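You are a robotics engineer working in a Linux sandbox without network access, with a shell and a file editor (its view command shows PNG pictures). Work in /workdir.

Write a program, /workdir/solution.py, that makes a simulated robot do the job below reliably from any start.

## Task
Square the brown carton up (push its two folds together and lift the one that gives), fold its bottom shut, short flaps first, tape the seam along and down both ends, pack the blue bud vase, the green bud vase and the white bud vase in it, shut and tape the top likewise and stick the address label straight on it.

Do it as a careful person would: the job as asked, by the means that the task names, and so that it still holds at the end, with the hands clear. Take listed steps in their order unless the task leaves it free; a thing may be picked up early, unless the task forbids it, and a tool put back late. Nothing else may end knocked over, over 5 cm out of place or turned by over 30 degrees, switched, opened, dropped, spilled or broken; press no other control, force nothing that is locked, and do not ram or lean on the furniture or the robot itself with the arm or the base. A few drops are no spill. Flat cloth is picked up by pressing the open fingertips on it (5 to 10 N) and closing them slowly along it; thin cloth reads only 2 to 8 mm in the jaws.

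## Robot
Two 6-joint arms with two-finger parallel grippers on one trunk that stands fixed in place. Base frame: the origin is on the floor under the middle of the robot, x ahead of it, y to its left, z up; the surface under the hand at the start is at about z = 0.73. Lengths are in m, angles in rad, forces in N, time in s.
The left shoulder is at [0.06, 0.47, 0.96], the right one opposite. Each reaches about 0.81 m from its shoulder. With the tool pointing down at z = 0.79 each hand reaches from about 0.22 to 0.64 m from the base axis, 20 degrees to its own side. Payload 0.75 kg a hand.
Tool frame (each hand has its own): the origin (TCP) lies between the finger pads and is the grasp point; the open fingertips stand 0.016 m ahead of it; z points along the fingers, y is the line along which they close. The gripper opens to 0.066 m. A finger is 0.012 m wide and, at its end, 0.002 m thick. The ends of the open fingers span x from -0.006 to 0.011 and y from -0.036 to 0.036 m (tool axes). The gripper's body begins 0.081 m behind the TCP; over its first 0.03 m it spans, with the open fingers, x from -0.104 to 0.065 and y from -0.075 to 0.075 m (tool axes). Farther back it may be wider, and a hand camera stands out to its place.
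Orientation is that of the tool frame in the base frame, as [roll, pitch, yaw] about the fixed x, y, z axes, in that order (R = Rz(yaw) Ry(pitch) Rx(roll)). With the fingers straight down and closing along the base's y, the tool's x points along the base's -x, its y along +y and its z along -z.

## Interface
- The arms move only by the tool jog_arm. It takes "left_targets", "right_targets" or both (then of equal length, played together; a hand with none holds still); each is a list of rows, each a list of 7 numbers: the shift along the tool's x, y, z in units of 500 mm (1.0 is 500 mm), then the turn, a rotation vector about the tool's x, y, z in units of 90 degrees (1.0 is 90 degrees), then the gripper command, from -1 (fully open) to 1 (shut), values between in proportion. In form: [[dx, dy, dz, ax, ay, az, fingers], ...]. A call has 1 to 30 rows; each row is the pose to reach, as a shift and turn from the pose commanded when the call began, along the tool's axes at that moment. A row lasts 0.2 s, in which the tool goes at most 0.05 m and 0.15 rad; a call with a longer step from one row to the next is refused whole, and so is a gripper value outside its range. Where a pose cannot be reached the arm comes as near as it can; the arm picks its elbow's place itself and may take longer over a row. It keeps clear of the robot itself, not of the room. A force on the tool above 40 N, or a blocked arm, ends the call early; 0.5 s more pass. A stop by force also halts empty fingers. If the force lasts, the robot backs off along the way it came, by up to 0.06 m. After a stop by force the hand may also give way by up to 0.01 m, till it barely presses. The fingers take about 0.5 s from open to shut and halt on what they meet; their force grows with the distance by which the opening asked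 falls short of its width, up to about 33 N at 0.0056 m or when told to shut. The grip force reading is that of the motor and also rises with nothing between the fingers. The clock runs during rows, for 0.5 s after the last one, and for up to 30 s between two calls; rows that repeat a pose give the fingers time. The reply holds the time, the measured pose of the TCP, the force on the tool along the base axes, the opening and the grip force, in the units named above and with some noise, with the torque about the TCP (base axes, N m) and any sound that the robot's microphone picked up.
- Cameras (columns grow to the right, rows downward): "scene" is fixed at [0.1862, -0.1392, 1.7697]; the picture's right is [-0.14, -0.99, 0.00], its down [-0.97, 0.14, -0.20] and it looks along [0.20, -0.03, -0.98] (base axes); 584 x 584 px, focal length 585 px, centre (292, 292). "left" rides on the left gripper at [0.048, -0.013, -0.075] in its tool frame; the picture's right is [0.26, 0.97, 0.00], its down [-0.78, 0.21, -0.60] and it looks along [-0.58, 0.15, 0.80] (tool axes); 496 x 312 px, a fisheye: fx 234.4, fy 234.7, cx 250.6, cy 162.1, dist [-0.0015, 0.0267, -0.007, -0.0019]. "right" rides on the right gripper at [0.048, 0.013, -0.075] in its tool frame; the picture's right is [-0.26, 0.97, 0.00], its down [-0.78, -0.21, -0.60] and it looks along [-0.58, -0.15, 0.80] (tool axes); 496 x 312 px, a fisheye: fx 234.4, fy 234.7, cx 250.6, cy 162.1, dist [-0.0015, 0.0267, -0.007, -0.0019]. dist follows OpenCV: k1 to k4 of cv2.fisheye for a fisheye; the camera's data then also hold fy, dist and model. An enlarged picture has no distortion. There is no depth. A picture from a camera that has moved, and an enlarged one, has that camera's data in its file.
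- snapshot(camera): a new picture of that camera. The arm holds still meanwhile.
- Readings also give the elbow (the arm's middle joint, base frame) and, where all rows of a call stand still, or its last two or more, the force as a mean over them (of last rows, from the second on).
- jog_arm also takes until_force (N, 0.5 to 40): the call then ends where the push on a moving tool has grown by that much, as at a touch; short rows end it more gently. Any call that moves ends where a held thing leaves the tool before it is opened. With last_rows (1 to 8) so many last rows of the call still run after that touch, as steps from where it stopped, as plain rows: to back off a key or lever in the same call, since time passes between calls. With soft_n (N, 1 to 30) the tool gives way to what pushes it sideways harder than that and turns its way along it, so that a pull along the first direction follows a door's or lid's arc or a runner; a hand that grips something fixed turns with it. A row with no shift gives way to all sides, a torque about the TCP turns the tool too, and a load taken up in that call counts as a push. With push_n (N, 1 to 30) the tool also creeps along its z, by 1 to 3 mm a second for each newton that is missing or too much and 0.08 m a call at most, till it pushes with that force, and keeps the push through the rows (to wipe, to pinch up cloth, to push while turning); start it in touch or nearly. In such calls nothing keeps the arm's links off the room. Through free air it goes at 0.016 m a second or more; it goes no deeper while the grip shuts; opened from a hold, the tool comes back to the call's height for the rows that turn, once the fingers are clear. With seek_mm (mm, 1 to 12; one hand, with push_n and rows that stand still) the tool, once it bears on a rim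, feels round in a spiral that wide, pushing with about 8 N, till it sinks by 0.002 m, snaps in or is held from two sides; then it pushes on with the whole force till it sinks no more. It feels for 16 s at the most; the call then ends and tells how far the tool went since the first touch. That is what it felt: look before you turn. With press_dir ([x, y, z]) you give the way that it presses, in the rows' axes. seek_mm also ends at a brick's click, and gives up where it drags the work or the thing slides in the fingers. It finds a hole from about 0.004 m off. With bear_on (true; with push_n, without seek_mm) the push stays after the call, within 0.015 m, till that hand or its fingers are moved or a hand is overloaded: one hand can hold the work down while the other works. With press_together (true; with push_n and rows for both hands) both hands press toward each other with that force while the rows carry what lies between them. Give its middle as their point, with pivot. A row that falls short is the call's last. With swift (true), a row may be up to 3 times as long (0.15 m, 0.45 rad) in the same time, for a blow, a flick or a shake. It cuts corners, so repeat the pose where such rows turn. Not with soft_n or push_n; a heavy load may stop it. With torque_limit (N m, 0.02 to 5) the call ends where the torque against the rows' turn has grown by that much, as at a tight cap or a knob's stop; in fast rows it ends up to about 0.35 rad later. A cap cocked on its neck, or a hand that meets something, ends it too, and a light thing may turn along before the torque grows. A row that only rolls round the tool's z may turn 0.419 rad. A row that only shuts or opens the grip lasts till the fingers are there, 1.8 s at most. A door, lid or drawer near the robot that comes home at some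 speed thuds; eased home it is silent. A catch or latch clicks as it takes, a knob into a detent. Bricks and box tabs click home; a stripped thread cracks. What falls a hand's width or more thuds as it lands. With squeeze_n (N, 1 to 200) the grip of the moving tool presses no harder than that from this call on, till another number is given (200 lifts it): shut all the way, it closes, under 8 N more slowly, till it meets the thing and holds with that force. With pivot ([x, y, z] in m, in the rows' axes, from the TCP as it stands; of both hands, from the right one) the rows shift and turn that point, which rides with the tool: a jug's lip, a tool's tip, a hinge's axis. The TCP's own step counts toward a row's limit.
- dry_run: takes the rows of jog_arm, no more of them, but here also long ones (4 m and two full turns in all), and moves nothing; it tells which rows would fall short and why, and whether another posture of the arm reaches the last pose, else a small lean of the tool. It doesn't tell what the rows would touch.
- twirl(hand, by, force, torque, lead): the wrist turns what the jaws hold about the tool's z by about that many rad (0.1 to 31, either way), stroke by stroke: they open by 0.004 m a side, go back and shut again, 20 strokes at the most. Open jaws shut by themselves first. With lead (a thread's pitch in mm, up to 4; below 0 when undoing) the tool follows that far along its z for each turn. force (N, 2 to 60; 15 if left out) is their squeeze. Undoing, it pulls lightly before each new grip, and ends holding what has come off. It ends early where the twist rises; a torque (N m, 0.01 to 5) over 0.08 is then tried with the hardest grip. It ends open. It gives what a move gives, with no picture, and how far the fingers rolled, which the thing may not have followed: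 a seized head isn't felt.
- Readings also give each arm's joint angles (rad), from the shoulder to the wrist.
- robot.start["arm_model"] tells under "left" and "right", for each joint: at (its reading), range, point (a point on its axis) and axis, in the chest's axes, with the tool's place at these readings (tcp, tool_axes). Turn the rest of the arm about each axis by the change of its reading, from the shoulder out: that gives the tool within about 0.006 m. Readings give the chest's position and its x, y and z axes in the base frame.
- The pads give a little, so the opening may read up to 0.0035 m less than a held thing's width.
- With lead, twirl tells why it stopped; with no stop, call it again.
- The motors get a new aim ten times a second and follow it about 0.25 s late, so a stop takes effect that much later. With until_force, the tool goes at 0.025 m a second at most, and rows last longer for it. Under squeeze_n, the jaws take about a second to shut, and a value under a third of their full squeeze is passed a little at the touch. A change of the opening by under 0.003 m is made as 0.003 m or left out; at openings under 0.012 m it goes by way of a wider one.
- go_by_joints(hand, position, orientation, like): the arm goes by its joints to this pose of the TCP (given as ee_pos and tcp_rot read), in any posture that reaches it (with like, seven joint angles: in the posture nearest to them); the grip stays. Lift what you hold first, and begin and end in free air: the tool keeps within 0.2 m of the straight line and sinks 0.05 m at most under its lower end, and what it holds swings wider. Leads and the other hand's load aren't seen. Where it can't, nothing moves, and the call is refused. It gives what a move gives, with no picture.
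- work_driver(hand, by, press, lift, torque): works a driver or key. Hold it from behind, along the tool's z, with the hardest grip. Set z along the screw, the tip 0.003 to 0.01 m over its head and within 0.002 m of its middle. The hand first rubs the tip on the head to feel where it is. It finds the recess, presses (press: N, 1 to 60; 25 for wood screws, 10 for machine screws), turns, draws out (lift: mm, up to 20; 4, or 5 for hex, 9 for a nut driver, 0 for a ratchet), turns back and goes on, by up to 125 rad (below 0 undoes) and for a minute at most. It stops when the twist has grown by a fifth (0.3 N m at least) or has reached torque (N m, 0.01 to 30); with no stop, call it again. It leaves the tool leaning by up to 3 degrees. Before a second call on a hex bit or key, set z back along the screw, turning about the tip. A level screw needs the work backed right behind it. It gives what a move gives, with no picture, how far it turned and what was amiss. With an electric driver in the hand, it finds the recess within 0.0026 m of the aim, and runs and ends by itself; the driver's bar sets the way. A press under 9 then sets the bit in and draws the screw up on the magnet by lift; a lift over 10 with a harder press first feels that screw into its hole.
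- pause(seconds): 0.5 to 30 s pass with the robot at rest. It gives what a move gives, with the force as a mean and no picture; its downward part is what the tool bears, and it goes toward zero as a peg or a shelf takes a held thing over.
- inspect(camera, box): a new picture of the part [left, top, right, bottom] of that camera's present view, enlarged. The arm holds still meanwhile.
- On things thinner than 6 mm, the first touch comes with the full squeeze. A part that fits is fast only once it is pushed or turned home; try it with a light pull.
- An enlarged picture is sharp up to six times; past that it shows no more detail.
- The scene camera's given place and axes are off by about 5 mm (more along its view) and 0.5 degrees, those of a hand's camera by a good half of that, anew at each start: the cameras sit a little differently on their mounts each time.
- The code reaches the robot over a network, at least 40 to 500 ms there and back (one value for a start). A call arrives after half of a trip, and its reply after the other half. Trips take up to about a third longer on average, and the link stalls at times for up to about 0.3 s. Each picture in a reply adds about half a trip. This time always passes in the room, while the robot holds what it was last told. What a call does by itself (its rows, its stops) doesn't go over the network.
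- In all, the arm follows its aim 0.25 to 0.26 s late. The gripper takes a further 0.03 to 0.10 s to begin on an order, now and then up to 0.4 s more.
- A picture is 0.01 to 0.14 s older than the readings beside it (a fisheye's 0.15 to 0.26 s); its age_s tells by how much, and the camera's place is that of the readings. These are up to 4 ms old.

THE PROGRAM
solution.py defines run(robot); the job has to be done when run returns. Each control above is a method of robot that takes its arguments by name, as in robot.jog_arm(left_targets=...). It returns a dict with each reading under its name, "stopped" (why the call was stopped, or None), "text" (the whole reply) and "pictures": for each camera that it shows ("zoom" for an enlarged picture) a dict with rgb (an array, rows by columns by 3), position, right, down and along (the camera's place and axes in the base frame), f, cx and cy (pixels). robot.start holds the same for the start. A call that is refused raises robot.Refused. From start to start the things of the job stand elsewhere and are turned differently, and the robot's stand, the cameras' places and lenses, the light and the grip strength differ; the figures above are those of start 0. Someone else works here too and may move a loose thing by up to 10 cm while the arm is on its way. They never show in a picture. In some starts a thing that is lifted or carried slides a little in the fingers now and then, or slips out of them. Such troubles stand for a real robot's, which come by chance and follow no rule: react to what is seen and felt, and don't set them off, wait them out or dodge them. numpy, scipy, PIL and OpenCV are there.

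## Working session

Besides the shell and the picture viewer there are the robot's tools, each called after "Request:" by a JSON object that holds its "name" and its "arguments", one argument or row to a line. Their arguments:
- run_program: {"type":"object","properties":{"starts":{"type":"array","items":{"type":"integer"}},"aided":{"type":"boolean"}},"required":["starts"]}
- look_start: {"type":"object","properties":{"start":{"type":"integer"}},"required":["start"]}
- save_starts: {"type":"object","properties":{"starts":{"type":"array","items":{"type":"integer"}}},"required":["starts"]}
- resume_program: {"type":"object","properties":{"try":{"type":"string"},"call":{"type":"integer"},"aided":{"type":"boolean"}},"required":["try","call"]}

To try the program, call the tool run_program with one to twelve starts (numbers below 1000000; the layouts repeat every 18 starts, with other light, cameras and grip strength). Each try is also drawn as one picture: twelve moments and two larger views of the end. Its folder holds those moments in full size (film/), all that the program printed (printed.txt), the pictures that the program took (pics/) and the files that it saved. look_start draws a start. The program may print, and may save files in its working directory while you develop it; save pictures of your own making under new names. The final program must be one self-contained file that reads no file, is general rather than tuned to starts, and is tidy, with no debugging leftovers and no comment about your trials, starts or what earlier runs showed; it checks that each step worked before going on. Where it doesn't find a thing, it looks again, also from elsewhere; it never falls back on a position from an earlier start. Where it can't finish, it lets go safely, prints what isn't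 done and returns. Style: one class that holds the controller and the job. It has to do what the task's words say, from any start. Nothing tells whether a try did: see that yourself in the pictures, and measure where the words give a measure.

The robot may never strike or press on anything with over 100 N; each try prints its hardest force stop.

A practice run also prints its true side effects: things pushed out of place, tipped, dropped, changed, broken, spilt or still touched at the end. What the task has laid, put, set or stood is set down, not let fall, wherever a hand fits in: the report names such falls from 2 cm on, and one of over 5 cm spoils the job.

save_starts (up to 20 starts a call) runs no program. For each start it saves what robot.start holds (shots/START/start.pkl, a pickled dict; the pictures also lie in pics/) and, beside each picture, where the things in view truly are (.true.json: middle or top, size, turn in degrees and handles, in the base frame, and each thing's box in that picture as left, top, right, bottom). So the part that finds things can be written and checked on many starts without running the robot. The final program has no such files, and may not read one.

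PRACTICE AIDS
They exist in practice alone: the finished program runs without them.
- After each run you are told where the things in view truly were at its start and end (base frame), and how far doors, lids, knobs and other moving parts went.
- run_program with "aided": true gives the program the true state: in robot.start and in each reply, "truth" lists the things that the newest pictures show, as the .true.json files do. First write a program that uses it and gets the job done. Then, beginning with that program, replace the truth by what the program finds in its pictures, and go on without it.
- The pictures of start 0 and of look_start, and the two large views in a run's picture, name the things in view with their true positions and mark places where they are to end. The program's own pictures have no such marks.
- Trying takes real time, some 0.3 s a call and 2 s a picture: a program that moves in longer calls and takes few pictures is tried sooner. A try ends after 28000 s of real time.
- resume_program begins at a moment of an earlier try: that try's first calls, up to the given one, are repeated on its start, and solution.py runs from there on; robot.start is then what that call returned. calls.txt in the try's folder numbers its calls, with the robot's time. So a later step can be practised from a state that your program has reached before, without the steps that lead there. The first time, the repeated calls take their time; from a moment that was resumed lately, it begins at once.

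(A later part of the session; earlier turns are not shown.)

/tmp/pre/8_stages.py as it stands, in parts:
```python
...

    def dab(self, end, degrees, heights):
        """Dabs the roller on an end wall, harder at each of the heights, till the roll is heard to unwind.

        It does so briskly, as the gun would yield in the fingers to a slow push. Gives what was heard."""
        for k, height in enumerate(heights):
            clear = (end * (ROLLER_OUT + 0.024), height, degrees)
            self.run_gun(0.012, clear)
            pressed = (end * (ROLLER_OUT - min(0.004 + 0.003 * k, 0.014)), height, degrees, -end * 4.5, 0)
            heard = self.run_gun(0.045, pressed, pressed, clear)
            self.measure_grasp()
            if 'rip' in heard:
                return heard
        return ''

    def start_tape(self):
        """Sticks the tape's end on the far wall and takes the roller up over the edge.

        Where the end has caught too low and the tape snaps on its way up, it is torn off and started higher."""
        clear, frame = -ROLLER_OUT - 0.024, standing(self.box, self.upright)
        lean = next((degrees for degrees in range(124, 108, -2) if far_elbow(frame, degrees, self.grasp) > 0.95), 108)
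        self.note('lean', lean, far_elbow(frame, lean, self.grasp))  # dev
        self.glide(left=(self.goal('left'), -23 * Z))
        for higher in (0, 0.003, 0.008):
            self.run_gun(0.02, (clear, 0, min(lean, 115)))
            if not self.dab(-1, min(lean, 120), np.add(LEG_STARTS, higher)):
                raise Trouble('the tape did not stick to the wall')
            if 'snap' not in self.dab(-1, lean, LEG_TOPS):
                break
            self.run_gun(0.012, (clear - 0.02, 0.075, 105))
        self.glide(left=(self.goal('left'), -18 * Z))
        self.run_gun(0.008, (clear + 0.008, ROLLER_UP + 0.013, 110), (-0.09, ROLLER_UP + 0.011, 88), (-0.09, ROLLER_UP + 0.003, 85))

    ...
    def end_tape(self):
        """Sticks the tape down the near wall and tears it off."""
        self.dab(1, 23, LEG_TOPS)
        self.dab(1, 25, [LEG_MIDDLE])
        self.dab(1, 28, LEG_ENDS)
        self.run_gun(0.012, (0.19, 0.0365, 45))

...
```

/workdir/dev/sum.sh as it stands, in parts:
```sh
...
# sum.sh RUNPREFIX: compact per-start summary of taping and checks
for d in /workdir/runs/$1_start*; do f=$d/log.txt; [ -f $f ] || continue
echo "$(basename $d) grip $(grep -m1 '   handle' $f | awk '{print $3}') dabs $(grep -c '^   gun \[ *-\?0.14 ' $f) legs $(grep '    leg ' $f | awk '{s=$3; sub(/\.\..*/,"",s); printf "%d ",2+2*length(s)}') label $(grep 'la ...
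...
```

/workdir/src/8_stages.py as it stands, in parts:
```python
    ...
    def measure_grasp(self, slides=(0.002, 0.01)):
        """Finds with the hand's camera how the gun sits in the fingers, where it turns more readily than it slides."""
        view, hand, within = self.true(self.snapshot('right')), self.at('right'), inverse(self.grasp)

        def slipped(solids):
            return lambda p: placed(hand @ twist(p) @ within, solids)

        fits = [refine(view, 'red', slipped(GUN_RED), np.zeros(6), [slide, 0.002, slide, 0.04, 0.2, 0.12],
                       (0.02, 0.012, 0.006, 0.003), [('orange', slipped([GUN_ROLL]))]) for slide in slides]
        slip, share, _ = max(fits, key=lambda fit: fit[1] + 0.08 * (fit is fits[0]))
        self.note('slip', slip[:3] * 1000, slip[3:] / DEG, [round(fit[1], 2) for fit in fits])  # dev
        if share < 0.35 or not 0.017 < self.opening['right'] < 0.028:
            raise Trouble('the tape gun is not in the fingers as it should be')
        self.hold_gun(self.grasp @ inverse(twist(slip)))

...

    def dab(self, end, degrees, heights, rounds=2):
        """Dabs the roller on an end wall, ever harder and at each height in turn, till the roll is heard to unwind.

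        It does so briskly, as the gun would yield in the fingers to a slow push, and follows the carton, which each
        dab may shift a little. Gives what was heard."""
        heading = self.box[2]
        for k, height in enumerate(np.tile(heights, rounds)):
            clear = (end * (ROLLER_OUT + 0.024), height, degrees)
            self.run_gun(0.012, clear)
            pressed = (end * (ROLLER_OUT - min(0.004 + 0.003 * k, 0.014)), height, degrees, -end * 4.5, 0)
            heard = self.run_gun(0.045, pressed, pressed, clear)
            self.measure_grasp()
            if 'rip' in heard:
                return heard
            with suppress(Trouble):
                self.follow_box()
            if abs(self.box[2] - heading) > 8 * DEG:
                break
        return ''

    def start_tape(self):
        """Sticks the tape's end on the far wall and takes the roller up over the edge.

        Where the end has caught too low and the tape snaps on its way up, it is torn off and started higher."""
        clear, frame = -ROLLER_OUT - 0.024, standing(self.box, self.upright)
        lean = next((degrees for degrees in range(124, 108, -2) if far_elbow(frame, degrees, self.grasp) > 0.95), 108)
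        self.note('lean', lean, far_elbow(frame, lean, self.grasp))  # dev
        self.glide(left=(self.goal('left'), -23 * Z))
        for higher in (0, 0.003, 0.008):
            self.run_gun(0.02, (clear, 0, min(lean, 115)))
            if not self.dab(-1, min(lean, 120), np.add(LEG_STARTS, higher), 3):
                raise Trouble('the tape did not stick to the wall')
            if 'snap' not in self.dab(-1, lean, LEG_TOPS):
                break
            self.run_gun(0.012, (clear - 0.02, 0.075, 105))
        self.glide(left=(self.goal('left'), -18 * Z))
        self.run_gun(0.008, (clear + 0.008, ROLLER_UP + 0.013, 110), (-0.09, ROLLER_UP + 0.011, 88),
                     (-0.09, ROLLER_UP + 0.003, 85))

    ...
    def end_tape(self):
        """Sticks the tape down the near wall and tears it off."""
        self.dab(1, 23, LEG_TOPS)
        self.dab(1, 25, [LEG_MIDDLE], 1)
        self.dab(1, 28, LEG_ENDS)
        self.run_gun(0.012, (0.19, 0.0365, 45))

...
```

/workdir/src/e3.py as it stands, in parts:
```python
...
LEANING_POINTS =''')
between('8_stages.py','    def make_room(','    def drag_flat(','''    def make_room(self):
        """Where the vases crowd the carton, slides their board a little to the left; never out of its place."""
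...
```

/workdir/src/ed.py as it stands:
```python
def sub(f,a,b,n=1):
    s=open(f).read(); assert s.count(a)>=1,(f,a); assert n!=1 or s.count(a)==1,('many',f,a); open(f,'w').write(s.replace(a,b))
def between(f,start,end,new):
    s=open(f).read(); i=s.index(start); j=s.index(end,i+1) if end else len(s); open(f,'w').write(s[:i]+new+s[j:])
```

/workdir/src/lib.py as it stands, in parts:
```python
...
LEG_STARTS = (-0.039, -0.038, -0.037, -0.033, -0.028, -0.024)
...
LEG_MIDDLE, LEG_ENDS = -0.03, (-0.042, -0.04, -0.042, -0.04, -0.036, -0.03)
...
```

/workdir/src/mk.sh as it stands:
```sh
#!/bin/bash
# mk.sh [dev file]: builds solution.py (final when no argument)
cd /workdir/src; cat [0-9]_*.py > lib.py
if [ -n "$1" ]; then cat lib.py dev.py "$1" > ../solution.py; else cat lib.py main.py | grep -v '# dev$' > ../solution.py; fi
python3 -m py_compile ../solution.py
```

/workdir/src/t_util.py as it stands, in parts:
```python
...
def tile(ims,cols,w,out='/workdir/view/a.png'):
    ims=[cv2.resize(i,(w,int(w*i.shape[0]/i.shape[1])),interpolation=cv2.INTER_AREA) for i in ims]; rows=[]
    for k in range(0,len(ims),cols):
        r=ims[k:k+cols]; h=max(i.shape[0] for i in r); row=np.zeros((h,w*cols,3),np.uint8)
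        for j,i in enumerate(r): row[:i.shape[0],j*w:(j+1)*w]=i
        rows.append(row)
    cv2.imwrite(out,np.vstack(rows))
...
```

```bash
cd /workdir/src; python3 - <<'EOF'
from ed import *
sub('8_stages.py', "if share < 0.35 or not", "if share < 0.25 or not")
sub('8_stages.py', "def dab(self, end, degrees, heights, rounds=2):", "def dab(self, end, degrees, heights):")
sub('8_stages.py', "np.tile(heights, rounds)", "np.tile(heights, 2)")
sub('8_stages.py', "np.add(LEG_STARTS, higher), 3):", "np.add(LEG_STARTS, higher)):")
sub('8_stages.py', "self.dab(1, 25, [LEG_MIDDLE], 1)", "self.dab(1, 25, [LEG_MIDDLE])")
sub('8_stages.py', "ever harder and at each height in turn, till the roll is heard to unwind.", "ever harder and twice through the heights, till the roll is heard to unwind.")
EOF
python3 wrap.py; ./mk.sh x/all.py; grep -n "def dab" -A22 8_stages.py; cd ../runs; for f in 1[2-6]*/log.txt; do g=$(grep -m1 -E "^   handle 0" $f | awk '{print $3}'); [ -n "$g" ] && echo "${f#*start} $g"; done | sed 's#/log.txt##' | awk '{s[$1]+=$2;n[$1]++} END{for(k in s) if (s[k]/n[k]<23.5) printf "%s:%.1f(l%d) ", k, s[k]/n[k], k%18}'; echo; df -h /workdir | tail -1; cat ../dev/sum.sh
```

```text
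389:    def dab(self, end, degrees, heights):
390-        """Dabs the roller on an end wall, ever harder and twice through the heights, till the roll is heard to unwind.
391-
392-        It does so briskly, as the gun would yield in the fingers to a slow push, and follows the carton, which each
393-        dab may shift a little. Gives what was heard."""
394-        heading = self.box[2]
395-        for k, height in enumerate(np.tile(heights, 2)):
396-            clear = (end * (ROLLER_OUT + 0.024), height, degrees)
397-            self.run_gun(0.012, clear)
398-            pressed = (end * (ROLLER_OUT - min(0.004 + 0.003 * k, 0.014)), height, degrees, -end * 4.5, 0)
399-            heard = self.run_gun(0.045, pressed, pressed, clear)
400-            self.measure_grasp()
401-            if 'rip' in heard:
402-                return heard
403-            with suppress(Trouble):
404-                self.follow_box()
405-            if abs(self.box[2] - heading) > 8 * DEG:
406-                break
407-        return ''
408-
409-    def start_tape(self):
410-        """Sticks the tape's end on the far wall and takes the roller up over the edge.
411-
4048:20.8(l16) 4052:22.0(l2) 4054:20.9(l4) 4073:22.7(l5) 4091:20.1(l5) 4094:20.0(l8) 
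/dev/vda        252G   63G   19G  78% /
#!/bin/bash
# sum.sh RUNPREFIX: compact per-start summary of taping and checks
for d in /workdir/runs/$1_start*; do f=$d/log.txt; [ -f $f ] || continue
echo "$(basename $d) grip $(grep -m1 '   handle' $f | awk '{print $3}') dabs $(grep -c '^   gun \[ *-\?0.14 ' $f) legs $(grep '    leg ' $f | awk '{s=$3; sub(/\.\..*/,"",s); printf "%d ",2+2*length(s)}') label $(grep 'label on' $f | tail -1 | sed 's/.*\[\(.*\)\].*/\1/' | tr -s ' ') hold $(grep '   hold' $f | sed 's/.*hold //' | tr -d ' \n')"
done
```

Request:
{"name": "run_program", "arguments": {
  "starts": [4094,4091,4048,4054,4052,4073],
  "aided": true
}}

```text
start 4094: the program ran to its end; ended at 2142 s after 1534 calls; force stops 6, the hardest at 40 N; side effects: none; picture: runs/172_start4094/film.png
truly, at the start (base frame, m): brown carton middle [0.401, -0.127, 0.732], turned -82.0 degrees; bud vase middle [0.348, 0.215, 0.777], turned 75.0 degrees; brown carton inside top [0.359, -0.133, 0.798], turned -82.0 degrees; bud vase middle [0.331, 0.12, 0.777], turned 75.0 degrees; bud vase middle [0.42, 0.15, 0.777], turned 75.0 degrees; address label middle [0.538, 0.106, 0.805], turned -89.0 degrees; brown carton left bottom flap middle [0.319, -0.103, 0.738], turned to 0.0 degrees (shut 90.0, open 0.0); brown carton front bottom flap middle [0.321, -0.138, 0.732], turned to 0.0 degrees (shut 90.0, open 0.0); brown carton left wall middle [0.396, -0.092, 0.738], turned to 2.0 degrees (shut 90.0, open 0.0); brown carton back bottom flap middle [0.339, -0.267, 0.74], turned to 0.0 degrees (shut 90.0, open 0.0); vase board middle [0.377, 0.157, 0.736], turned -105.0 degrees; brown carton back wall middle [0.42, -0.255, 0.74], turned to 178.0 degrees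 (shut 90.0, open 0.0); brown carton left top flap middle [0.473, -0.081, 0.738], turned to 0.0 degrees (shut 90.0, open 0.0); brown carton front top flap middle [0.482, -0.115, 0.732], turned to 0.0 degrees (shut 90.0, open 0.0); label feeder middle [0.57, 0.106, 0.767], turned -89.0 degrees; brown carton back top flap middle [0.5, -0.244, 0.74], turned to 0.0 degrees (shut 90.0, open 0.0)
truly, at the end (base frame, m): brown carton middle [0.448, -0.12, 0.78], turned -38.0 degrees; address label middle [0.431, -0.148, 0.83], turned -128.0 degrees; brown carton back top flap middle [0.385, -0.198, 0.828], turned to 89.8 degrees (shut 90.0, open 0.0); brown carton left top flap middle [0.352, -0.129, 0.824], turned to 90.1 degrees (shut 90.0, open 0.0); brown carton back wall middle [0.364, -0.224, 0.78], turned to 89.6 degrees (shut 90.0, open 0.0); brown carton left wall middle [0.326, -0.109, 0.78], turned to 90.4 degrees (shut 90.0, open 0.0); brown carton front top flap middle [0.428, -0.146, 0.828], turned to 90.4 degrees (shut 90.0, open 0.0); brown carton right top flap middle [0.46, -0.214, 0.824], turned to 90.1 degrees (shut 90.0, open 0.0); vase board middle [0.377, 0.157, 0.736], turned -105.0 degrees; brown carton right wall middle [0.486, -0.235, 0.78], turned to 90.4 degrees (shut 90.0, open 0.0)
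truly, parts that move: brown carton left bottom flap turns from 90 (shut) to 0 (open) degrees: 0 at the start, 0 to 138.9 on the way, 89.6 at the end; brown carton front bottom flap turns from 90 (shut) to 0 (open) degrees: 0 at the start, -22 to 90.4 on the way, 90 at the end; brown carton left wall turns from 90 (shut) to 0 (open) degrees: 2 at the start, 2 to 135 on the way, 90.4 at the end; brown carton back bottom flap turns from 90 (shut) to 0 (open) degrees: 0 at the start, -24.7 to 90.4 on the way, 90 at the end; brown carton back wall turns from 90 (shut) to 0 (open) degrees: 178 at the start, 45 to 178 on the way, 89.6 at the end; brown carton left top flap turns from 90 (shut) to 0 (open) degrees: 0 at the start, 0 to 139.4 on the way, 90.1 at the end; brown carton front top flap turns from 90 (shut) to 0 (open) degrees: 0 at the start, -22.7 to 90.4 on the way, 90.4 at the end; brown carton back top flap turns from 90 (shut) to 0 (open) degrees: 0 at the start, -20.1 to 90.4 on the way, 89.8 at the end
TROUBLE 10 call 700 <run_path>.Trouble: the left hand has lost its hold
TROUBLE 12 call 933 at 40 N (the readings are from after the stop); the commanded pose is now the measured one
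TROUBLE 12 call 1066 at 40 N (the readings are from after the stop); the commanded pose is now the measured one
TROUBLE 12 call 1180 <run_path>.Trouble: the right hand has lost its hold
end 2141.6 calls 1530 real 1401 step 14 MB 244

start 4091: the program ran to its end; ended at 1757 s after 1112 calls; force stops 0; side effects: none; picture: runs/172_start4091/film.png
truly, at the start (base frame, m): brown carton middle [0.392, -0.125, 0.732], turned -96.0 degrees; bud vase middle [0.446, 0.205, 0.777], turned -15.0 degrees; brown carton inside top [0.351, -0.121, 0.798], turned -96.0 degrees; bud vase middle [0.352, 0.222, 0.777], turned -15.0 degrees; bud vase middle [0.383, 0.133, 0.777], turned -15.0 degrees; address label middle [0.551, 0.175, 0.805], turned -91.0 degrees; brown carton left bottom flap middle [0.319, -0.082, 0.738], turned to 0.0 degrees (shut 90.0, open 0.0); brown carton left wall middle [0.396, -0.09, 0.738], turned to 2.0 degrees (shut 90.0, open 0.0); brown carton front bottom flap middle [0.312, -0.116, 0.732], turned to 0.0 degrees (shut 90.0, open 0.0); vase board middle [0.389, 0.176, 0.736], turned 165.0 degrees; brown carton back bottom flap middle [0.297, -0.245, 0.74], turned to 0.0 degrees (shut 90.0, open 0.0); brown carton left top flap middle [0.473, -0.099, 0.738], turned to 0.0 degrees (shut 90.0, open 0.0); brown carton back wall middle [0.378, -0.254, 0.74], turned to 178.0 degrees (shut 90.0, open 0.0); brown carton front top flap middle [0.473, -0.134, 0.732], turned to 0.0 degrees (shut 90.0, open 0.0); brown carton back top flap middle [0.459, -0.264, 0.74], turned to 0.0 degrees (shut 90.0, open 0.0); label feeder middle [0.583, 0.174, 0.767], turned -91.0 degrees
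truly, at the end (base frame, m): brown carton middle [0.446, -0.113, 0.78], turned -40.0 degrees; address label middle [0.428, -0.141, 0.83], turned -129.0 degrees; brown carton back top flap middle [0.382, -0.191, 0.828], turned to 89.6 degrees (shut 90.0, open 0.0); brown carton left top flap middle [0.35, -0.121, 0.824], turned to 90.0 degrees (shut 90.0, open 0.0); brown carton back wall middle [0.361, -0.217, 0.78], turned to 90.5 degrees (shut 90.0, open 0.0); brown carton left wall middle [0.325, -0.1, 0.78], turned to 89.5 degrees (shut 90.0, open 0.0); brown carton front top flap middle [0.424, -0.139, 0.828], turned to 90.4 degrees (shut 90.0, open 0.0); brown carton right top flap middle [0.456, -0.209, 0.824], turned to 90.0 degrees (shut 90.0, open 0.0); vase board middle [0.389, 0.176, 0.736], turned 165.0 degrees; brown carton right wall middle [0.482, -0.23, 0.78], turned to 89.5 degrees (shut 90.0, open 0.0); red tape gun middle [0.451, -0.423, 0.759], turned -18.0 degrees
truly, parts that move: brown carton left bottom flap turns from 90 (shut) to 0 (open) degrees: 0 at the start, 0 to 138.4 on the way, 89.6 at the end; brown carton left wall turns from 90 (shut) to 0 (open) degrees: 2 at the start, 2 to 135 on the way, 89.5 at the end; brown carton front bottom flap turns from 90 (shut) to 0 (open) degrees: 0 at the start, -26.1 to 90.4 on the way, 90 at the end; brown carton back bottom flap turns from 90 (shut) to 0 (open) degrees: 0 at the start, -24.1 to 90.4 on the way, 90 at the end; brown carton left top flap turns from 90 (shut) to 0 (open) degrees: 0 at the start, 0 to 139.2 on the way, 90 at the end; brown carton back wall turns from 90 (shut) to 0 (open) degrees: 178 at the start, 45 to 178 on the way, 90.5 at the end; brown carton front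 top flap turns from 90 (shut) to 0 (open) degrees: 0 at the start, -23.2 to 90.4 on the way, 90.4 at the end; brown carton back top flap turns from 90 (shut) to 0 (open) degrees: 0 at the start, -25.1 to 90.4 on the way, 89.6 at the end
end 1756.2 calls 1108 real 1086 step 14 MB 244

start 4048: the program ran to its end; ended at 1684 s after 1078 calls; force stops 0; side effects: none; picture: runs/172_start4048/film.png
truly, at the start (base frame, m): brown carton middle [0.457, -0.114, 0.732], turned -125.0 degrees; bud vase middle [0.313, 0.179, 0.777], turned 133.0 degrees; brown carton inside top [0.422, -0.09, 0.798], turned -125.0 degrees; bud vase middle [0.384, 0.114, 0.777], turned 133.0 degrees; bud vase middle [0.405, 0.206, 0.777], turned 133.0 degrees; address label middle [0.55, 0.105, 0.805], turned -88.0 degrees; brown carton back bottom flap middle [0.316, -0.174, 0.74], turned to 0.0 degrees (shut 90.0, open 0.0); brown carton front bottom flap middle [0.39, -0.067, 0.732], turned to 0.0 degrees (shut 90.0, open 0.0); brown carton left bottom flap middle [0.413, -0.041, 0.738], turned to 0.0 degrees (shut 90.0, open 0.0); brown carton back wall middle [0.383, -0.221, 0.74], turned to 178.0 degrees (shut 90.0, open 0.0); vase board middle [0.377, 0.173, 0.736], turned -47.0 degrees; brown carton left wall middle [0.477, -0.085, 0.738], turned to 2.0 degrees (shut 90.0, open 0.0); brown carton back top flap middle [0.45, -0.267, 0.74], turned to 0.0 degrees (shut 90.0, open 0.0); brown carton front top flap middle [0.524, -0.16, 0.732], turned to 0.0 degrees (shut 90.0, open 0.0); brown carton left top flap middle [0.54, -0.129, 0.738], turned to 0.0 degrees (shut 90.0, open 0.0); label feeder middle [0.582, 0.106, 0.767], turned -88.0 degrees
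truly, at the end (base frame, m): brown carton middle [0.433, -0.114, 0.78], turned -39.0 degrees; address label middle [0.417, -0.142, 0.83], turned -128.0 degrees; brown carton left top flap middle [0.339, -0.123, 0.824], turned to 90.0 degrees (shut 90.0, open 0.0); brown carton back top flap middle [0.371, -0.193, 0.828], turned to 89.7 degrees (shut 90.0, open 0.0); brown carton back wall middle [0.35, -0.219, 0.78], turned to 90.7 degrees (shut 90.0, open 0.0); brown carton left wall middle [0.313, -0.102, 0.78], turned to 89.3 degrees (shut 90.0, open 0.0); brown carton front top flap middle [0.413, -0.14, 0.828], turned to 90.4 degrees (shut 90.0, open 0.0); brown carton right top flap middle [0.445, -0.21, 0.824], turned to 90.1 degrees (shut 90.0, open 0.0); vase board middle [0.377, 0.173, 0.736], turned -47.0 degrees; brown carton right wall middle [0.471, -0.23, 0.78], turned to 89.3 degrees (shut 90.0, open 0.0)
truly, parts that move: brown carton back bottom flap turns from 90 (shut) to 0 (open) degrees: 0 at the start, -27.9 to 90.4 on the way, 90 at the end; brown carton front bottom flap turns from 90 (shut) to 0 (open) degrees: 0 at the start, -24.5 to 90.4 on the way, 90 at the end; brown carton left bottom flap turns from 90 (shut) to 0 (open) degrees: 0 at the start, 0 to 138.9 on the way, 89.6 at the end; brown carton back wall turns from 90 (shut) to 0 (open) degrees: 178 at the start, 45 to 178 on the way, 90.7 at the end; brown carton left wall turns from 90 (shut) to 0 (open) degrees: 2 at the start, 2 to 135 on the way, 89.3 at the end; brown carton back top flap turns from 90 (shut) to 0 (open) degrees: 0 at the start, -26.3 to 90.4 on the way, 89.7 at the end; brown carton front top flap turns from 90 (shut) to 0 (open) degrees: 0 at the start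, -24 to 90.4 on the way, 90.4 at the end; brown carton left top flap turns from 90 (shut) to 0 (open) degrees: 0 at the start, 0 to 137.7 on the way, 90 at the end
end 1683.2 calls 1074 real 1062 step 14 MB 244

start 4054: the program ran to its end; ended at 1723 s after 1127 calls; force stops 0; side effects: none; picture: runs/172_start4054/film.png
truly, at the start (base frame, m): bud vase middle [0.444, 0.028, 0.777], turned 8.0 degrees; brown carton inside top [0.432, -0.264, 0.798], turned -113.0 degrees; bud vase middle [0.35, 0.006, 0.777], turned 8.0 degrees; bud vase middle [0.414, -0.064, 0.777], turned 8.0 degrees; address label middle [0.581, -0.046, 0.805], turned -61.0 degrees; vase board middle [0.403, -0.022, 0.736], turned -172.0 degrees; brown carton back bottom flap middle [0.346, -0.369, 0.74], turned to 0.0 degrees (shut 90.0, open 0.0); label feeder middle [0.609, -0.03, 0.767], turned -61.0 degrees; brown carton back wall middle [0.421, -0.4, 0.74], turned to 178.0 degrees (shut 90.0, open 0.0); brown carton left bottom flap middle [0.414, -0.218, 0.738], turned to 0.0 degrees (shut 90.0, open 0.0); brown carton front bottom flap middle [0.396, -0.249, 0.732], turned to 0.0 degrees (shut 90.0, open 0.0); brown carton left wall middle [0.485, -0.248, 0.738], turned to 2.0 degrees (shut 90.0, open 0.0); brown carton back top flap middle [0.496, -0.432, 0.74], turned to 0.0 degrees (shut 90.0, open 0.0); brown carton front top flap middle [0.546, -0.312, 0.732], turned to 0.0 degrees (shut 90.0, open 0.0); brown carton left top flap middle [0.556, -0.278, 0.738], turned to 0.0 degrees (shut 90.0, open 0.0); red tape gun middle [0.475, -0.626, 0.759], turned 4.0 degrees
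truly, at the end (base frame, m): brown carton middle [0.437, -0.155, 0.78], turned -37.0 degrees; address label middle [0.42, -0.185, 0.83], turned -127.0 degrees; brown carton left top flap middle [0.343, -0.167, 0.824], turned to 90.1 degrees (shut 90.0, open 0.0); brown carton back top flap middle [0.378, -0.236, 0.828], turned to 89.4 degrees (shut 90.0, open 0.0); brown carton left wall middle [0.317, -0.147, 0.78], turned to 89.0 degrees (shut 90.0, open 0.0); brown carton back wall middle [0.358, -0.263, 0.78], turned to 91.0 degrees (shut 90.0, open 0.0); brown carton front top flap middle [0.417, -0.181, 0.828], turned to 90.4 degrees (shut 90.0, open 0.0); brown carton right top flap middle [0.452, -0.251, 0.824], turned to 90.1 degrees (shut 90.0, open 0.0); brown carton right wall middle [0.478, -0.271, 0.78], turned to 89.0 degrees (shut 90.0, open 0.0); vase board middle [0.398, 0.018, 0.736], turned -173.0 degrees
truly, parts that move: brown carton back bottom flap turns from 90 (shut) to 0 (open) degrees: 0 at the start, -29.2 to 90.4 on the way, 90 at the end; brown carton back wall turns from 90 (shut) to 0 (open) degrees: 178 at the start, 45 to 178 on the way, 91 at the end; brown carton left bottom flap turns from 90 (shut) to 0 (open) degrees: 0 at the start, 0 to 141.7 on the way, 89.6 at the end; brown carton front bottom flap turns from 90 (shut) to 0 (open) degrees: 0 at the start, -20.9 to 90.4 on the way, 90 at the end; brown carton left wall turns from 90 (shut) to 0 (open) degrees: 2 at the start, 2 to 135 on the way, 89 at the end; brown carton back top flap turns from 90 (shut) to 0 (open) degrees: 0 at the start, -23.2 to 90.4 on the way, 89.4 at the end; brown carton front top flap turns from 90 (shut) to 0 (open) degrees: 0 at the start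, -23.6 to 90.4 on the way, 90.4 at the end; brown carton left top flap turns from 90 (shut) to 0 (open) degrees: 0 at the start, 0 to 139.2 on the way, 90.1 at the end
end 1722.9 calls 1125 real 1075 step 14 MB 244

start 4052: the program ran to its end; ended at 1901 s after 1358 calls; force stops 0; side effects: none; picture: runs/172_start4052/film.png
truly, at the start (base frame, m): brown carton middle [0.481, -0.206, 0.732], turned -89.0 degrees; bud vase middle [0.383, 0.098, 0.777], turned 88.0 degrees; brown carton inside top [0.439, -0.207, 0.798], turned -89.0 degrees; bud vase middle [0.388, 0.002, 0.777], turned 88.0 degrees; bud vase middle [0.467, 0.053, 0.777], turned 88.0 degrees; address label middle [0.594, 0.073, 0.805], turned -88.0 degrees; vase board middle [0.424, 0.049, 0.736], turned -92.0 degrees; brown carton back bottom flap middle [0.402, -0.338, 0.74], turned to 0.0 degrees (shut 90.0, open 0.0); brown carton back wall middle [0.484, -0.336, 0.74], turned to 178.0 degrees (shut 90.0, open 0.0); brown carton front bottom flap middle [0.4, -0.208, 0.732], turned to 0.0 degrees (shut 90.0, open 0.0); brown carton left bottom flap middle [0.403, -0.173, 0.738], turned to 0.0 degrees (shut 90.0, open 0.0); brown carton left wall middle [0.48, -0.171, 0.738], turned to 2.0 degrees (shut 90.0, open 0.0); brown carton back top flap middle [0.565, -0.334, 0.74], turned to 0.0 degrees (shut 90.0, open 0.0); brown carton front top flap middle [0.562, -0.204, 0.732], turned to 0.0 degrees (shut 90.0, open 0.0); brown carton left top flap middle [0.558, -0.169, 0.738], turned to 0.0 degrees (shut 90.0, open 0.0); red tape gun middle [0.51, -0.51, 0.759], turned 12.0 degrees
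truly, at the end (base frame, m): brown carton middle [0.46, -0.119, 0.78], turned -38.0 degrees; address label middle [0.445, -0.148, 0.83], turned -128.0 degrees; brown carton left top flap middle [0.366, -0.13, 0.824], turned to 90.0 degrees (shut 90.0, open 0.0); brown carton back top flap middle [0.4, -0.2, 0.828], turned to 89.5 degrees (shut 90.0, open 0.0); brown carton back wall middle [0.379, -0.226, 0.78], turned to 91.0 degrees (shut 90.0, open 0.0); brown carton left wall middle [0.339, -0.11, 0.78], turned to 89.0 degrees (shut 90.0, open 0.0); brown carton front top flap middle [0.439, -0.145, 0.828], turned to 90.4 degrees (shut 90.0, open 0.0); brown carton right top flap middle [0.473, -0.215, 0.824], turned to 90.1 degrees (shut 90.0, open 0.0); brown carton right wall middle [0.499, -0.235, 0.78], turned to 89.0 degrees (shut 90.0, open 0.0); vase board middle [0.426, 0.087, 0.736], turned -93.0 degrees
truly, parts that move: brown carton back bottom flap turns from 90 (shut) to 0 (open) degrees: 0 at the start, -26.3 to 90.4 on the way, 90 at the end; brown carton back wall turns from 90 (shut) to 0 (open) degrees: 178 at the start, 45 to 178 on the way, 91 at the end; brown carton front bottom flap turns from 90 (shut) to 0 (open) degrees: 0 at the start, -20.5 to 90.4 on the way, 90 at the end; brown carton left bottom flap turns from 90 (shut) to 0 (open) degrees: 0 at the start, 0 to 140.9 on the way, 89.6 at the end; brown carton left wall turns from 90 (shut) to 0 (open) degrees: 2 at the start, 2 to 135.1 on the way, 89 at the end; brown carton back top flap turns from 90 (shut) to 0 (open) degrees: 0 at the start, -20.8 to 90.4 on the way, 89.5 at the end; brown carton front top flap turns from 90 (shut) to 0 (open) degrees: 0 at the start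, -20.4 to 90.4 on the way, 90.4 at the end; brown carton left top flap turns from 90 (shut) to 0 (open) degrees: 0 at the start, 0 to 139.6 on the way, 90 at the end
TROUBLE 8 call 717 <run_path>.Trouble: the right hand has lost its hold
TROUBLE 9 call 837 <run_path>.Trouble: the right hand has lost its hold
end 1900.8 calls 1358 real 1178 step 14 MB 245

start 4073: the program ran to its end; ended at 2004 s after 1097 calls; force stops 0; side effects: none; picture: runs/172_start4073/film.png
truly, at the start (base frame, m): brown carton middle [0.393, -0.125, 0.732], turned -96.0 degrees; bud vase middle [0.446, 0.205, 0.777], turned -15.0 degrees; brown carton inside top [0.351, -0.121, 0.798], turned -96.0 degrees; bud vase middle [0.352, 0.222, 0.777], turned -15.0 degrees; bud vase middle [0.383, 0.133, 0.777], turned -15.0 degrees; address label middle [0.551, 0.175, 0.805], turned -91.0 degrees; vase board middle [0.389, 0.176, 0.736], turned 165.0 degrees; label feeder middle [0.583, 0.174, 0.767], turned -91.0 degrees; brown carton left bottom flap middle [0.319, -0.082, 0.738], turned to 0.0 degrees (shut 90.0, open 0.0); brown carton front bottom flap middle [0.312, -0.116, 0.732], turned to 0.0 degrees (shut 90.0, open 0.0); brown carton left wall middle [0.396, -0.09, 0.738], turned to 2.0 degrees (shut 90.0, open 0.0); brown carton back bottom flap middle [0.297, -0.245, 0.74], turned to 0.0 degrees (shut 90.0, open 0.0); brown carton back wall middle [0.378, -0.254, 0.74], turned to 178.0 degrees (shut 90.0, open 0.0); brown carton left top flap middle [0.473, -0.099, 0.738], turned to 0.0 degrees (shut 90.0, open 0.0); brown carton front top flap middle [0.473, -0.134, 0.732], turned to 0.0 degrees (shut 90.0, open 0.0); brown carton back top flap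 middle [0.459, -0.263, 0.74], turned to 0.0 degrees (shut 90.0, open 0.0)
truly, at the end (base frame, m): brown carton middle [0.441, -0.109, 0.78], turned -39.0 degrees; address label middle [0.423, -0.135, 0.83], turned -129.0 degrees; brown carton back top flap middle [0.378, -0.187, 0.828], turned to 89.6 degrees (shut 90.0, open 0.0); brown carton left top flap middle [0.346, -0.117, 0.824], turned to 90.0 degrees (shut 90.0, open 0.0); brown carton back wall middle [0.357, -0.213, 0.78], turned to 90.3 degrees (shut 90.0, open 0.0); brown carton left wall middle [0.32, -0.096, 0.78], turned to 89.7 degrees (shut 90.0, open 0.0); brown carton front top flap middle [0.42, -0.134, 0.828], turned to 90.4 degrees (shut 90.0, open 0.0); brown carton right top flap middle [0.452, -0.204, 0.824], turned to 90.0 degrees (shut 90.0, open 0.0); vase board middle [0.389, 0.176, 0.736], turned 165.0 degrees; brown carton right wall middle [0.478, -0.225, 0.78], turned to 89.7 degrees (shut 90.0, open 0.0); red tape gun middle [0.451, -0.421, 0.759], turned -17.0 degrees
truly, parts that move: brown carton left bottom flap turns from 90 (shut) to 0 (open) degrees: 0 at the start, 0 to 139.4 on the way, 89.6 at the end; brown carton front bottom flap turns from 90 (shut) to 0 (open) degrees: 0 at the start, -25.6 to 90.6 on the way, 90 at the end; brown carton left wall turns from 90 (shut) to 0 (open) degrees: 2 at the start, 2 to 135 on the way, 89.7 at the end; brown carton back bottom flap turns from 90 (shut) to 0 (open) degrees: 0 at the start, -23.5 to 90.6 on the way, 90 at the end; brown carton back wall turns from 90 (shut) to 0 (open) degrees: 178 at the start, 45 to 178 on the way, 90.3 at the end; brown carton left top flap turns from 90 (shut) to 0 (open) degrees: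 0 at the start, 0 to 139.3 on the way, 90 at the end; brown carton front top flap turns from 90 (shut) to 0 (open) degrees: 0 at the start, -22.8 to 90.4 on the way, 90.4 at the end; brown carton back top flap turns from 90 (shut) to 0 (open) degrees: 0 at the start, -24.3 to 90.4 on the way, 89.6 at the end
end 2003.0 calls 1093 real 1172 step 14 MB 244
```

```bash
cd /workdir; dev/sum.sh 172; grep -H -E "TROUBLE|Trouble|trouble" runs/172_*/log.txt | cut -c1-170 | head -30
```

```text
172_start4048 grip 21.4 dabs 24 legs 58 58 58 58  label  5.085 -2.083 1.026 hold (-90,18,38)(90,0,30)
172_start4052 grip 21.6 dabs 44 legs 58 54 58 58  label  4.082 -1.33 0.392 hold (-90,18,38)(90,0,30)
172_start4054 grip 21.1 dabs 38 legs 58 54 58 58  label  2.798 -2.194 0.095 hold (-90,0,38)(90,0,30)
172_start4073 grip 23.1 dabs 22 legs 58 58 58 58  label  3.29 -0.307 0.146 hold (-90,18,30)(90,0,30)
172_start4091 grip 19.7 dabs 28 legs 58 58 58 58  label  3.402 -1.83 0.378 hold (-90,18,30)(90,0,30)
172_start4094 grip 19.5 dabs 67 legs 58 52 58 58  label  5.902 -2.62 0.658 hold (-90,18,38)(90,0,30)
runs/172_start4052/log.txt:Trouble with packing the blue vase: the right hand has lost its hold.
runs/172_start4052/log.txt:TROUBLE 8 call 717 <run_path>.Trouble: the right hand has lost its hold
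runs/172_start4052/log.txt:    raise Trouble(f'the {side} hand has lost its hold')
runs/172_start4052/log.txt:<run_path>.Trouble: the right hand has lost its hold
runs/172_start4052/log.txt: [1044] trouble: btf=-8.6 fbf=90.1 ftf=-8.6 lbf=89.8 ltf=-0.0 lw=88.7 rtf=0.0 rw=88.7 box [ 0.406 -0.169  0.78 ] yaw -38.0 z [ 0. -0.  1.]
runs/172_start4052/log.txt:Trouble with packing the green vase: the right hand has lost its hold.
runs/172_start4052/log.txt:TROUBLE 9 call 837 <run_path>.Trouble: the right hand has lost its hold
runs/172_start4052/log.txt:    raise Trouble(f'the {side} hand has lost its hold')
runs/172_start4052/log.txt:<run_path>.Trouble: the right hand has lost its hold
runs/172_start4052/log.txt: [1185] trouble: bbf=90.0 btf=-8.6 bw=91.3 fbf=90.1 ftf=-8.6 lbf=89.7 ltf=-0.0 lw=88.7 box [ 0.407 -0.169  0.78 ] yaw -37.7 z [0. 0. 1.]
runs/172_start4094/log.txt:Trouble with packing the white vase: the left hand has lost its hold.
runs/172_start4094/log.txt:TROUBLE 10 call 700 <run_path>.Trouble: the left hand has lost its hold
runs/172_start4094/log.txt:    raise Trouble(f'the {side} hand has lost its hold')
runs/172_start4094/log.txt:<run_path>.Trouble: the left hand has lost its hold
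runs/172_start4094/log.txt: [984] trouble: btf=-8.0 bw=89.5 fbf=90.1 ftf=-10.2 lbf=89.7 ltf=-0.0 lw=90.5 rtf=0.0 box [ 0.404 -0.172  0.78 ] yaw -39.3 z [0. 0. 1.]
runs/172_start4094/log.txt:Trouble with shutting and taping the top: an arm was stopped: stopped in row 3 (right hand): the force on the tool passed its limit at 40 N (th
runs/172_start4094/log.txt:TROUBLE 12 call 933 at 40 N (the readings are from after the stop); the commanded pose is now the measured one
runs/172_start4094/log.txt:    raise Trouble('an arm was stopped: ' + str(reply['stopped']))
runs/172_start4094/log.txt:<run_path>.Trouble: an arm was stopped: stopped in row 3 (right hand): the force on the tool passed its limit at 40 N (the readings are from af
runs/172_start4094/log.txt: [1323] trouble: bbf=90.0 btf=90.4 bw=89.5 fbf=90.0 ftf=90.4 ltf=90.0 lw=90.5 rbf=89.7 rtf=90.0 rw=90.5 box [ 0.402 -0.169  0.78 ] yaw -38.9 z 
runs/172_start4094/log.txt:Trouble with shutting and taping the top: an arm was stopped: stopped in row 4 (right hand): the force on the tool passed its limit at 40 N (th
runs/172_start4094/log.txt:TROUBLE 12 call 1066 at 40 N (the readings are from after the stop); the commanded pose is now the measured one
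runs/172_start4094/log.txt:    raise Trouble('an arm was stopped: ' + str(reply['stopped']))
runs/172_start4094/log.txt:<run_path>.Trouble: an arm was stopped: stopped in row 4 (right hand): the force on the tool passed its limit at 40 N (the readings are from af
runs/172_start4094/log.txt: [1498] trouble: btf=90.4 bw=89.6 ftf=90.4 ltf=90.1 lw=90.4 rbf=89.7 rtf=90.1 rw=90.4 box [ 0.395 -0.165  0.78 ] yaw -39.8 z [-0.  0.  1.]
runs/172_start4094/log.txt:Trouble with shutting and taping the top: the right hand has lost its hold.
runs/172_start4094/log.txt:TROUBLE 12 call 1180 <run_path>.Trouble: the right hand has lost its hold
runs/172_start4094/log.txt:    raise Trouble(f'the {side} hand has lost its hold')
runs/172_start4094/log.txt:<run_path>.Trouble: the right hand has lost its hold
runs/172_start4094/log.txt: [1667] trouble: bbf=90.0 btf=90.4 bw=89.6 ftf=90.4 ltf=90.0 lw=90.4 rbf=89.6 rtf=90.0 rw=90.4 box [ 0.405 -0.173  0.78 ] yaw -38.6 z [-0.  0. 
```

```bash
cd /workdir; rm -rf src_bak18; cp -r src src_bak18; f=runs/172_start4094/log.txt; n=$(grep -n "^STEP 12" $f | head -1 | cut -d: -f1); m=$(grep -n "TROUBLE 12 call 1180" $f | cut -d: -f1); sed -n "${n},${m}p" $f | grep -E "^   gun \[|slip|handle 0|TROUBLE|>>|stop" | grep -v "Trouble with\|raise\|run_path>.Trouble: an" | sed 's/  */ /g' | cut -c1-120 | awk '/^ gun/ && !/heard/ {next} {print}' | head -90
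```

```text
 handle 0.0218 19.9
 slip [ 4.966 -0.95 2.929] [-1.019 -7.984 -0.182] [0.81]
 slip [-1.452 0.714 0.732] [ 0.733 -5.261 -0.721] [0.76, 0.79]
 gun [ -0.14 -0.039 120. ] [-0.139 0.002 -0.038] ['heard: rip']
 slip [0.916 0.437 0.498] [1.141 0.775 0.549] [0.56, 0.64]
 >> 915 ['stopped in row 4 (right hand): the force on the tool passed its limit at 40 N (the readings are from after the
 >> 918 ['heard: snap, rip']
 gun [ -0.14 -0.012 124. ] [-0.139 0.001 -0.012] ['heard: snap, rip']
 slip [0.952 0.029 0.462] [ 0.823 -0.781 0.103] [0.56, 0.63]
 >> 921 ['heard: snap']
 gun [ -0.16 0.075 105. ] [-0.162 0.001 0.074] ['heard: snap']
 gun [ -0.14 -0.036 120. ] [-0.139 0.003 -0.037] ['heard: rip']
 slip [ 4.874 -0.62 9.023] [ 0.196 -0.746 0.544] [0.47, 0.75]
 >> 928 ['stopped in row 3 (right hand): the force on the tool passed its limit at 40 N (the readings are from after the
 >> 931 ['stopped in row 3 (right hand): the force on the tool passed its limit at 40 N (the readings are from after the
TROUBLE 12 call 933 at 40 N (the readings are from after the stop); the commanded pose is now the measured one
 >> 935 ['heard: snap']
 handle 0.022 20.0
 slip [ 3.891 -0.593 3.345] [-1.041 -8.616 0.113] [0.82]
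 slip [ 0.29 -0.257 0.277] [ 0.479 -0.364 -0.101] [0.77, 0.78]
 gun [ -0.14 -0.039 120. ] [-0.137 0. -0.038] ['heard: rip']
 slip [ 0.407 -0.318 0.118] [ 0.761 0.108 -1.002] [0.67, 0.65]
 slip [0.471 0.318 0.031] [ 0.557 -0.348 0.044] [0.69, 0.68]
 slip [0.53 0.628 0.192] [ 0.565 -0.489 -0.293] [0.71, 0.71]
 slip [ 1.03 -0.408 0.199] [ 0.265 -0.292 0.443] [0.71, 0.69]
 slip [0.844 0.004 0.233] [-0.272 -0.4 0.004] [0.7, 0.69]
 slip [ 1.044 -0.293 0.319] [ 0.333 -0.145 0.295] [0.62, 0.66]
 slip [ 0.728 -0.402 0.46 ] [ 0.498 -1.249 -2.113] [0.56, 0.6]
 slip [ 0.604 -0.358 0.198] [ 0.617 -1.097 -2.651] [0.46, 0.52]
 >> 1061 ['stopped in row 3 (right hand): the force on the tool passed its limit at 40 N (the readings are from after th
 >> 1064 ['stopped in row 4 (right hand): the force on the tool passed its limit at 40 N (the readings are from after th
TROUBLE 12 call 1066 at 40 N (the readings are from after the stop); the commanded pose is now the measured one
 >> 1068 ['heard: snap']
 handle 0.0218 19.8
 >> 1177 ['stopped in row 9 (right hand): the held thing left the tool; the commanded pose is now the measured one']
TROUBLE 12 call 1180 <run_path>.Trouble: the right hand has lost its hold
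```

```bash
cd /workdir; f=runs/172_start4094/log.txt; grep -n -B3 -A3 -E ">> (915|928|1061) " $f | cut -c1-330; grep -E "^   lean" runs/172_*/log.txt | sed 's/.*start//; s#/log.txt: *lean##' | cut -c1-16 | tr '\n' ';'; echo; for f in runs/1[3-7]*/log.txt; do awk -v f=${f#runs/} '/^STEP/{s=$2} /passed its limit/ && />>/{printf "%s:s%s ", substr(f,1,13), s}' $f; done; echo; grep -n "def play" -A42 src/6_control.py
```

```text
273-   gun [ -0.14   -0.039 120.   ] [-0.139  0.002 -0.038] ['heard: rip']
274-   slip [0.916 0.437 0.498] [1.141 0.775 0.549] [0.56, 0.64]
275-   gun [ -0.14   -0.012 124.   ] [-0.137 -0.001 -0.01 ] []
276:   >> 915 ['stopped in row 4 (right hand): the force on the tool passed its limit at 40 N (the readings are from after the stop); the commanded pose is now the me']
277-   >> 918 ['heard: snap, rip']
278-   gun [ -0.14   -0.012 124.   ] [-0.139  0.001 -0.012] ['heard: snap, rip']
279-   slip [0.952 0.029 0.462] [ 0.823 -0.781  0.103] [0.56, 0.63]
--
284-   gun [ -0.14   -0.036 120.   ] [-0.139  0.003 -0.037] ['heard: rip']
285-   slip [ 4.874 -0.62   9.023] [ 0.196 -0.746  0.544] [0.47, 0.75]
286-   gun [ -0.14   -0.012 124.   ] [-0.137 -0.    -0.011] []
287:   >> 928 ['stopped in row 3 (right hand): the force on the tool passed its limit at 40 N (the readings are from after the stop); the commanded pose is now the me']
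288-   >> 931 ['stopped in row 3 (right hand): the force on the tool passed its limit at 40 N (the readings are from after the stop); the commanded pose is now the me']
289-Trouble with shutting and taping the top: an arm was stopped: stopped in row 3 (right hand): the force on the tool passed its limit at 40 N (the readings are from after the stop); the commanded pose is now the measured one.
290-TROUBLE 12 call 933 at 40 N (the readings are from after the stop); the commanded pose is now the measured one
--
360-   slip [ 0.604 -0.358  0.198] [ 0.617 -1.097 -2.651] [0.46, 0.52]
361-   still [-0.582  0.434] [-0.124 -0.308  0.     0.    -0.366  0.   ] 0.8865979381443299
362-   gun [ -0.14   -0.012 124.   ] [-0.138  0.    -0.011] []
363:   >> 1061 ['stopped in row 3 (right hand): the force on the tool passed its limit at 40 N (the readings are from after the stop); the commanded pose is now the me']
364-   >> 1064 ['stopped in row 4 (right hand): the force on the tool passed its limit at 40 N (the readings are from after the stop); the commanded pose is now the me']
365-Trouble with shutting and taping the top: an arm was stopped: stopped in row 4 (right hand): the force on the tool passed its limit at 40 N (the readings are from after the stop); the commanded pose is now the measured one.
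366-TROUBLE 12 call 1066 at 40 N (the readings are from after the stop); the commanded pose is now the measured one
4048 120 0.97209;4048 124 1.07344;4052 120 0.98269;4052 124 1.03250;4054 118 0.97123;4054 124 0.99645;4073 120 0.96510;4073 124 1.07630;4091 120 0.98832;4091 124 1.10405;4094 124 1.15061;4094 124 0.95854;4094 124 1.09121;4094 124 1.05470;
133_start4032:s5 133_start4032:s5 133_start4032:s5 133_start4032:s5 133_start4032:s5 133_start4032:s5 133_start4032:s5 133_start4032:s5 133_start4032:s5 133_start4032:s5 133_start4035:s5 133_start4035:s5 133_start4035:s5 133_start4035:s5 133_start4035:s5 135_start4041:s0 135_start4041:s0 135_start4041:s0 145_start4048:s 145_start4048:s 150_start4065:s1 150_start4068:s10 150_start4068:s10 156_start4/lo:s1 156_start4/lo:s1 167_start4094:s 172_start4094:s12 172_start4094:s12 172_start4094:s12 172_start4094:s12 172_start4094:s12 172_start4094:s12 
99:    def play(self, orders, grips=(), **options):
100-        """Plays equally long lists of orders as rows, and goes on once after a stop."""
101-        done, stops, count = 0, 0, len(next(iter(orders.values())))
102-        before = dict(self.grip)
103-        self.grip.update(grips)
104-        openings = {side: np.linspace(before[side], self.grip[side], count + 1)[1:] for side in orders}
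105-        while done < count:
106-            rows = {}
107-            for side in orders:
108-                steps = [inverse(self.order[side].sent) @ order.sent for order in orders[side][done:done + 30]]
109-                rows[side + '_targets'] = list(map(self.as_row, steps, openings[side][done:]))
110-            reply = self.read(self.robot.jog_arm(**rows, **options))
111-            short = re.search(r'out of reach.*?row (\d+)', reply['text'])
112-            row = short or re.search(r'in row (\d+)', reply['text'])
113-            played = max(int(row.group(1)) - 3 if row else 0, 0) if short or reply['stopped'] else 30
114-            done = min(done + played, count)
115-            if played:
116-                self.order.update({side: orders[side][done - 1] for side in orders})
117-            self.check_loads(reply)
118-            if short or reply['stopped']:
119-                stops += 1
120-                self.resume()
121-            if short:
122-                wider = 0.006 * ('body' in reply['text'])
123-                self.blocks['robot'] = [(T, half + wider) for T, half in self.blocks['robot']]
124-                raise Trouble('an arm fell short of a pose')
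125-            if stops > 1:
126-                raise Trouble('an arm was stopped: ' + str(reply['stopped']))
127-
128-    def glide(self, step=0.03, grips=(), free=False, **paths):
129-        """Moves the hands in step along straight lines through poses, each alone or paired with a push."""
130-        paths = {side: path if isinstance(path, list) else [path] for side, path in paths.items()}
131-        poses, pushes = {side: [self.goal(side)] for side in paths}, {side: [self.order[side].push] for side in paths}
132-        for k in range(max(map(len, paths.values()))):
133-            ends = {side: split(path[min(k, len(path) - 1)]) for side, path in paths.items()}
134-            count = 1 + int(max(max(*np.divide(apart(poses[side][-1], T), (step, 0.1)),
135-                                    norm(push - pushes[side][-1]) / 5)
136-                                for side, (T, push) in ends.items()))
137-            for side, (T, push) in ends.items():
138-                poses[side] += between(poses[side][-1], T, count)
139-                pushes[side] += list(np.linspace(pushes[side][-1], push, count + 1)[1:])
140-        orders = {}
141-        for side in paths:
```

```bash
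cd /workdir/src; grep -n "def __init__" -A24 6_control.py; sed -n 409,426p 8_stages.py
```

```text
20:    def __init__(self, robot):
21-        self.robot = robot
22-        self.q, self.opening, self.heard = {}, {}, []
23-        self.read(robot.start)
24-        self.errors = np.zeros(len(ERROR_SPREAD))
25-        self.order = {side: Order(q, np.zeros(6), NO_PUSH, forward(side, q)) for side, q in self.q.items()}
26-        self.leads = {side: np.zeros((2, 6)) for side in SIDES}
27-        self.grip = {side: WIDE for side in SIDES}
28-        self.load = {side: NO_LOAD for side in SIDES}
29-        self.whites = {camera: [] for camera in ERRORS}
30-        self.scene = None
31-        self.blocks = {'robot': BODY, 'easel': [EASEL], 'unknown': [UNKNOWN]}
32-        self.sightings, self.places, self.vases, self.slots = [], [], {}, list(SLOTS)
33-        self.tube = self.box = self.board = self.board_home = self.label = self.gun = self.edge = self.site = None
34-        self.watched = self.floors = self.peeling = self.gun_home = self.fallen = None
35-        self.lifted = self.upright = self.stands = self.retrying = False
36-        self.lie = FACE_UP
37-
38-    # ------------------------------------------------------------ moving
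39-
40-    def read(self, reply):
41-        for side in SIDES:
42-            self.q[side] = np.delete(np.array(reply[side + '_joint angles'], float), 2)
43-            self.opening[side] = reply[side + '_opening']
44-        self.heard += re.findall(r'heard:.*', reply['text'])
    def start_tape(self):
        """Sticks the tape's end on the far wall and takes the roller up over the edge.

        Where the end has caught too low and the tape snaps on its way up, it is torn off and started higher."""
        clear, frame = -ROLLER_OUT - 0.024, standing(self.box, self.upright)
        lean = next((degrees for degrees in range(124, 108, -2) if far_elbow(frame, degrees, self.grasp) > 0.95), 108)
        self.note('lean', lean, far_elbow(frame, lean, self.grasp))  # dev
        self.glide(left=(self.goal('left'), -23 * Z))
        for higher in (0, 0.003, 0.008):
            self.run_gun(0.02, (clear, 0, min(lean, 115)))
            if not self.dab(-1, min(lean, 120), np.add(LEG_STARTS, higher)):
                raise Trouble('the tape did not stick to the wall')
            if 'snap' not in self.dab(-1, lean, LEG_TOPS):
                break
            self.run_gun(0.012, (clear - 0.02, 0.075, 105))
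        self.glide(left=(self.goal('left'), -18 * Z))
        self.run_gun(0.008, (clear + 0.008, ROLLER_UP + 0.013, 110), (-0.09, ROLLER_UP + 0.011, 88),
                     (-0.09, ROLLER_UP + 0.003, 85))
```

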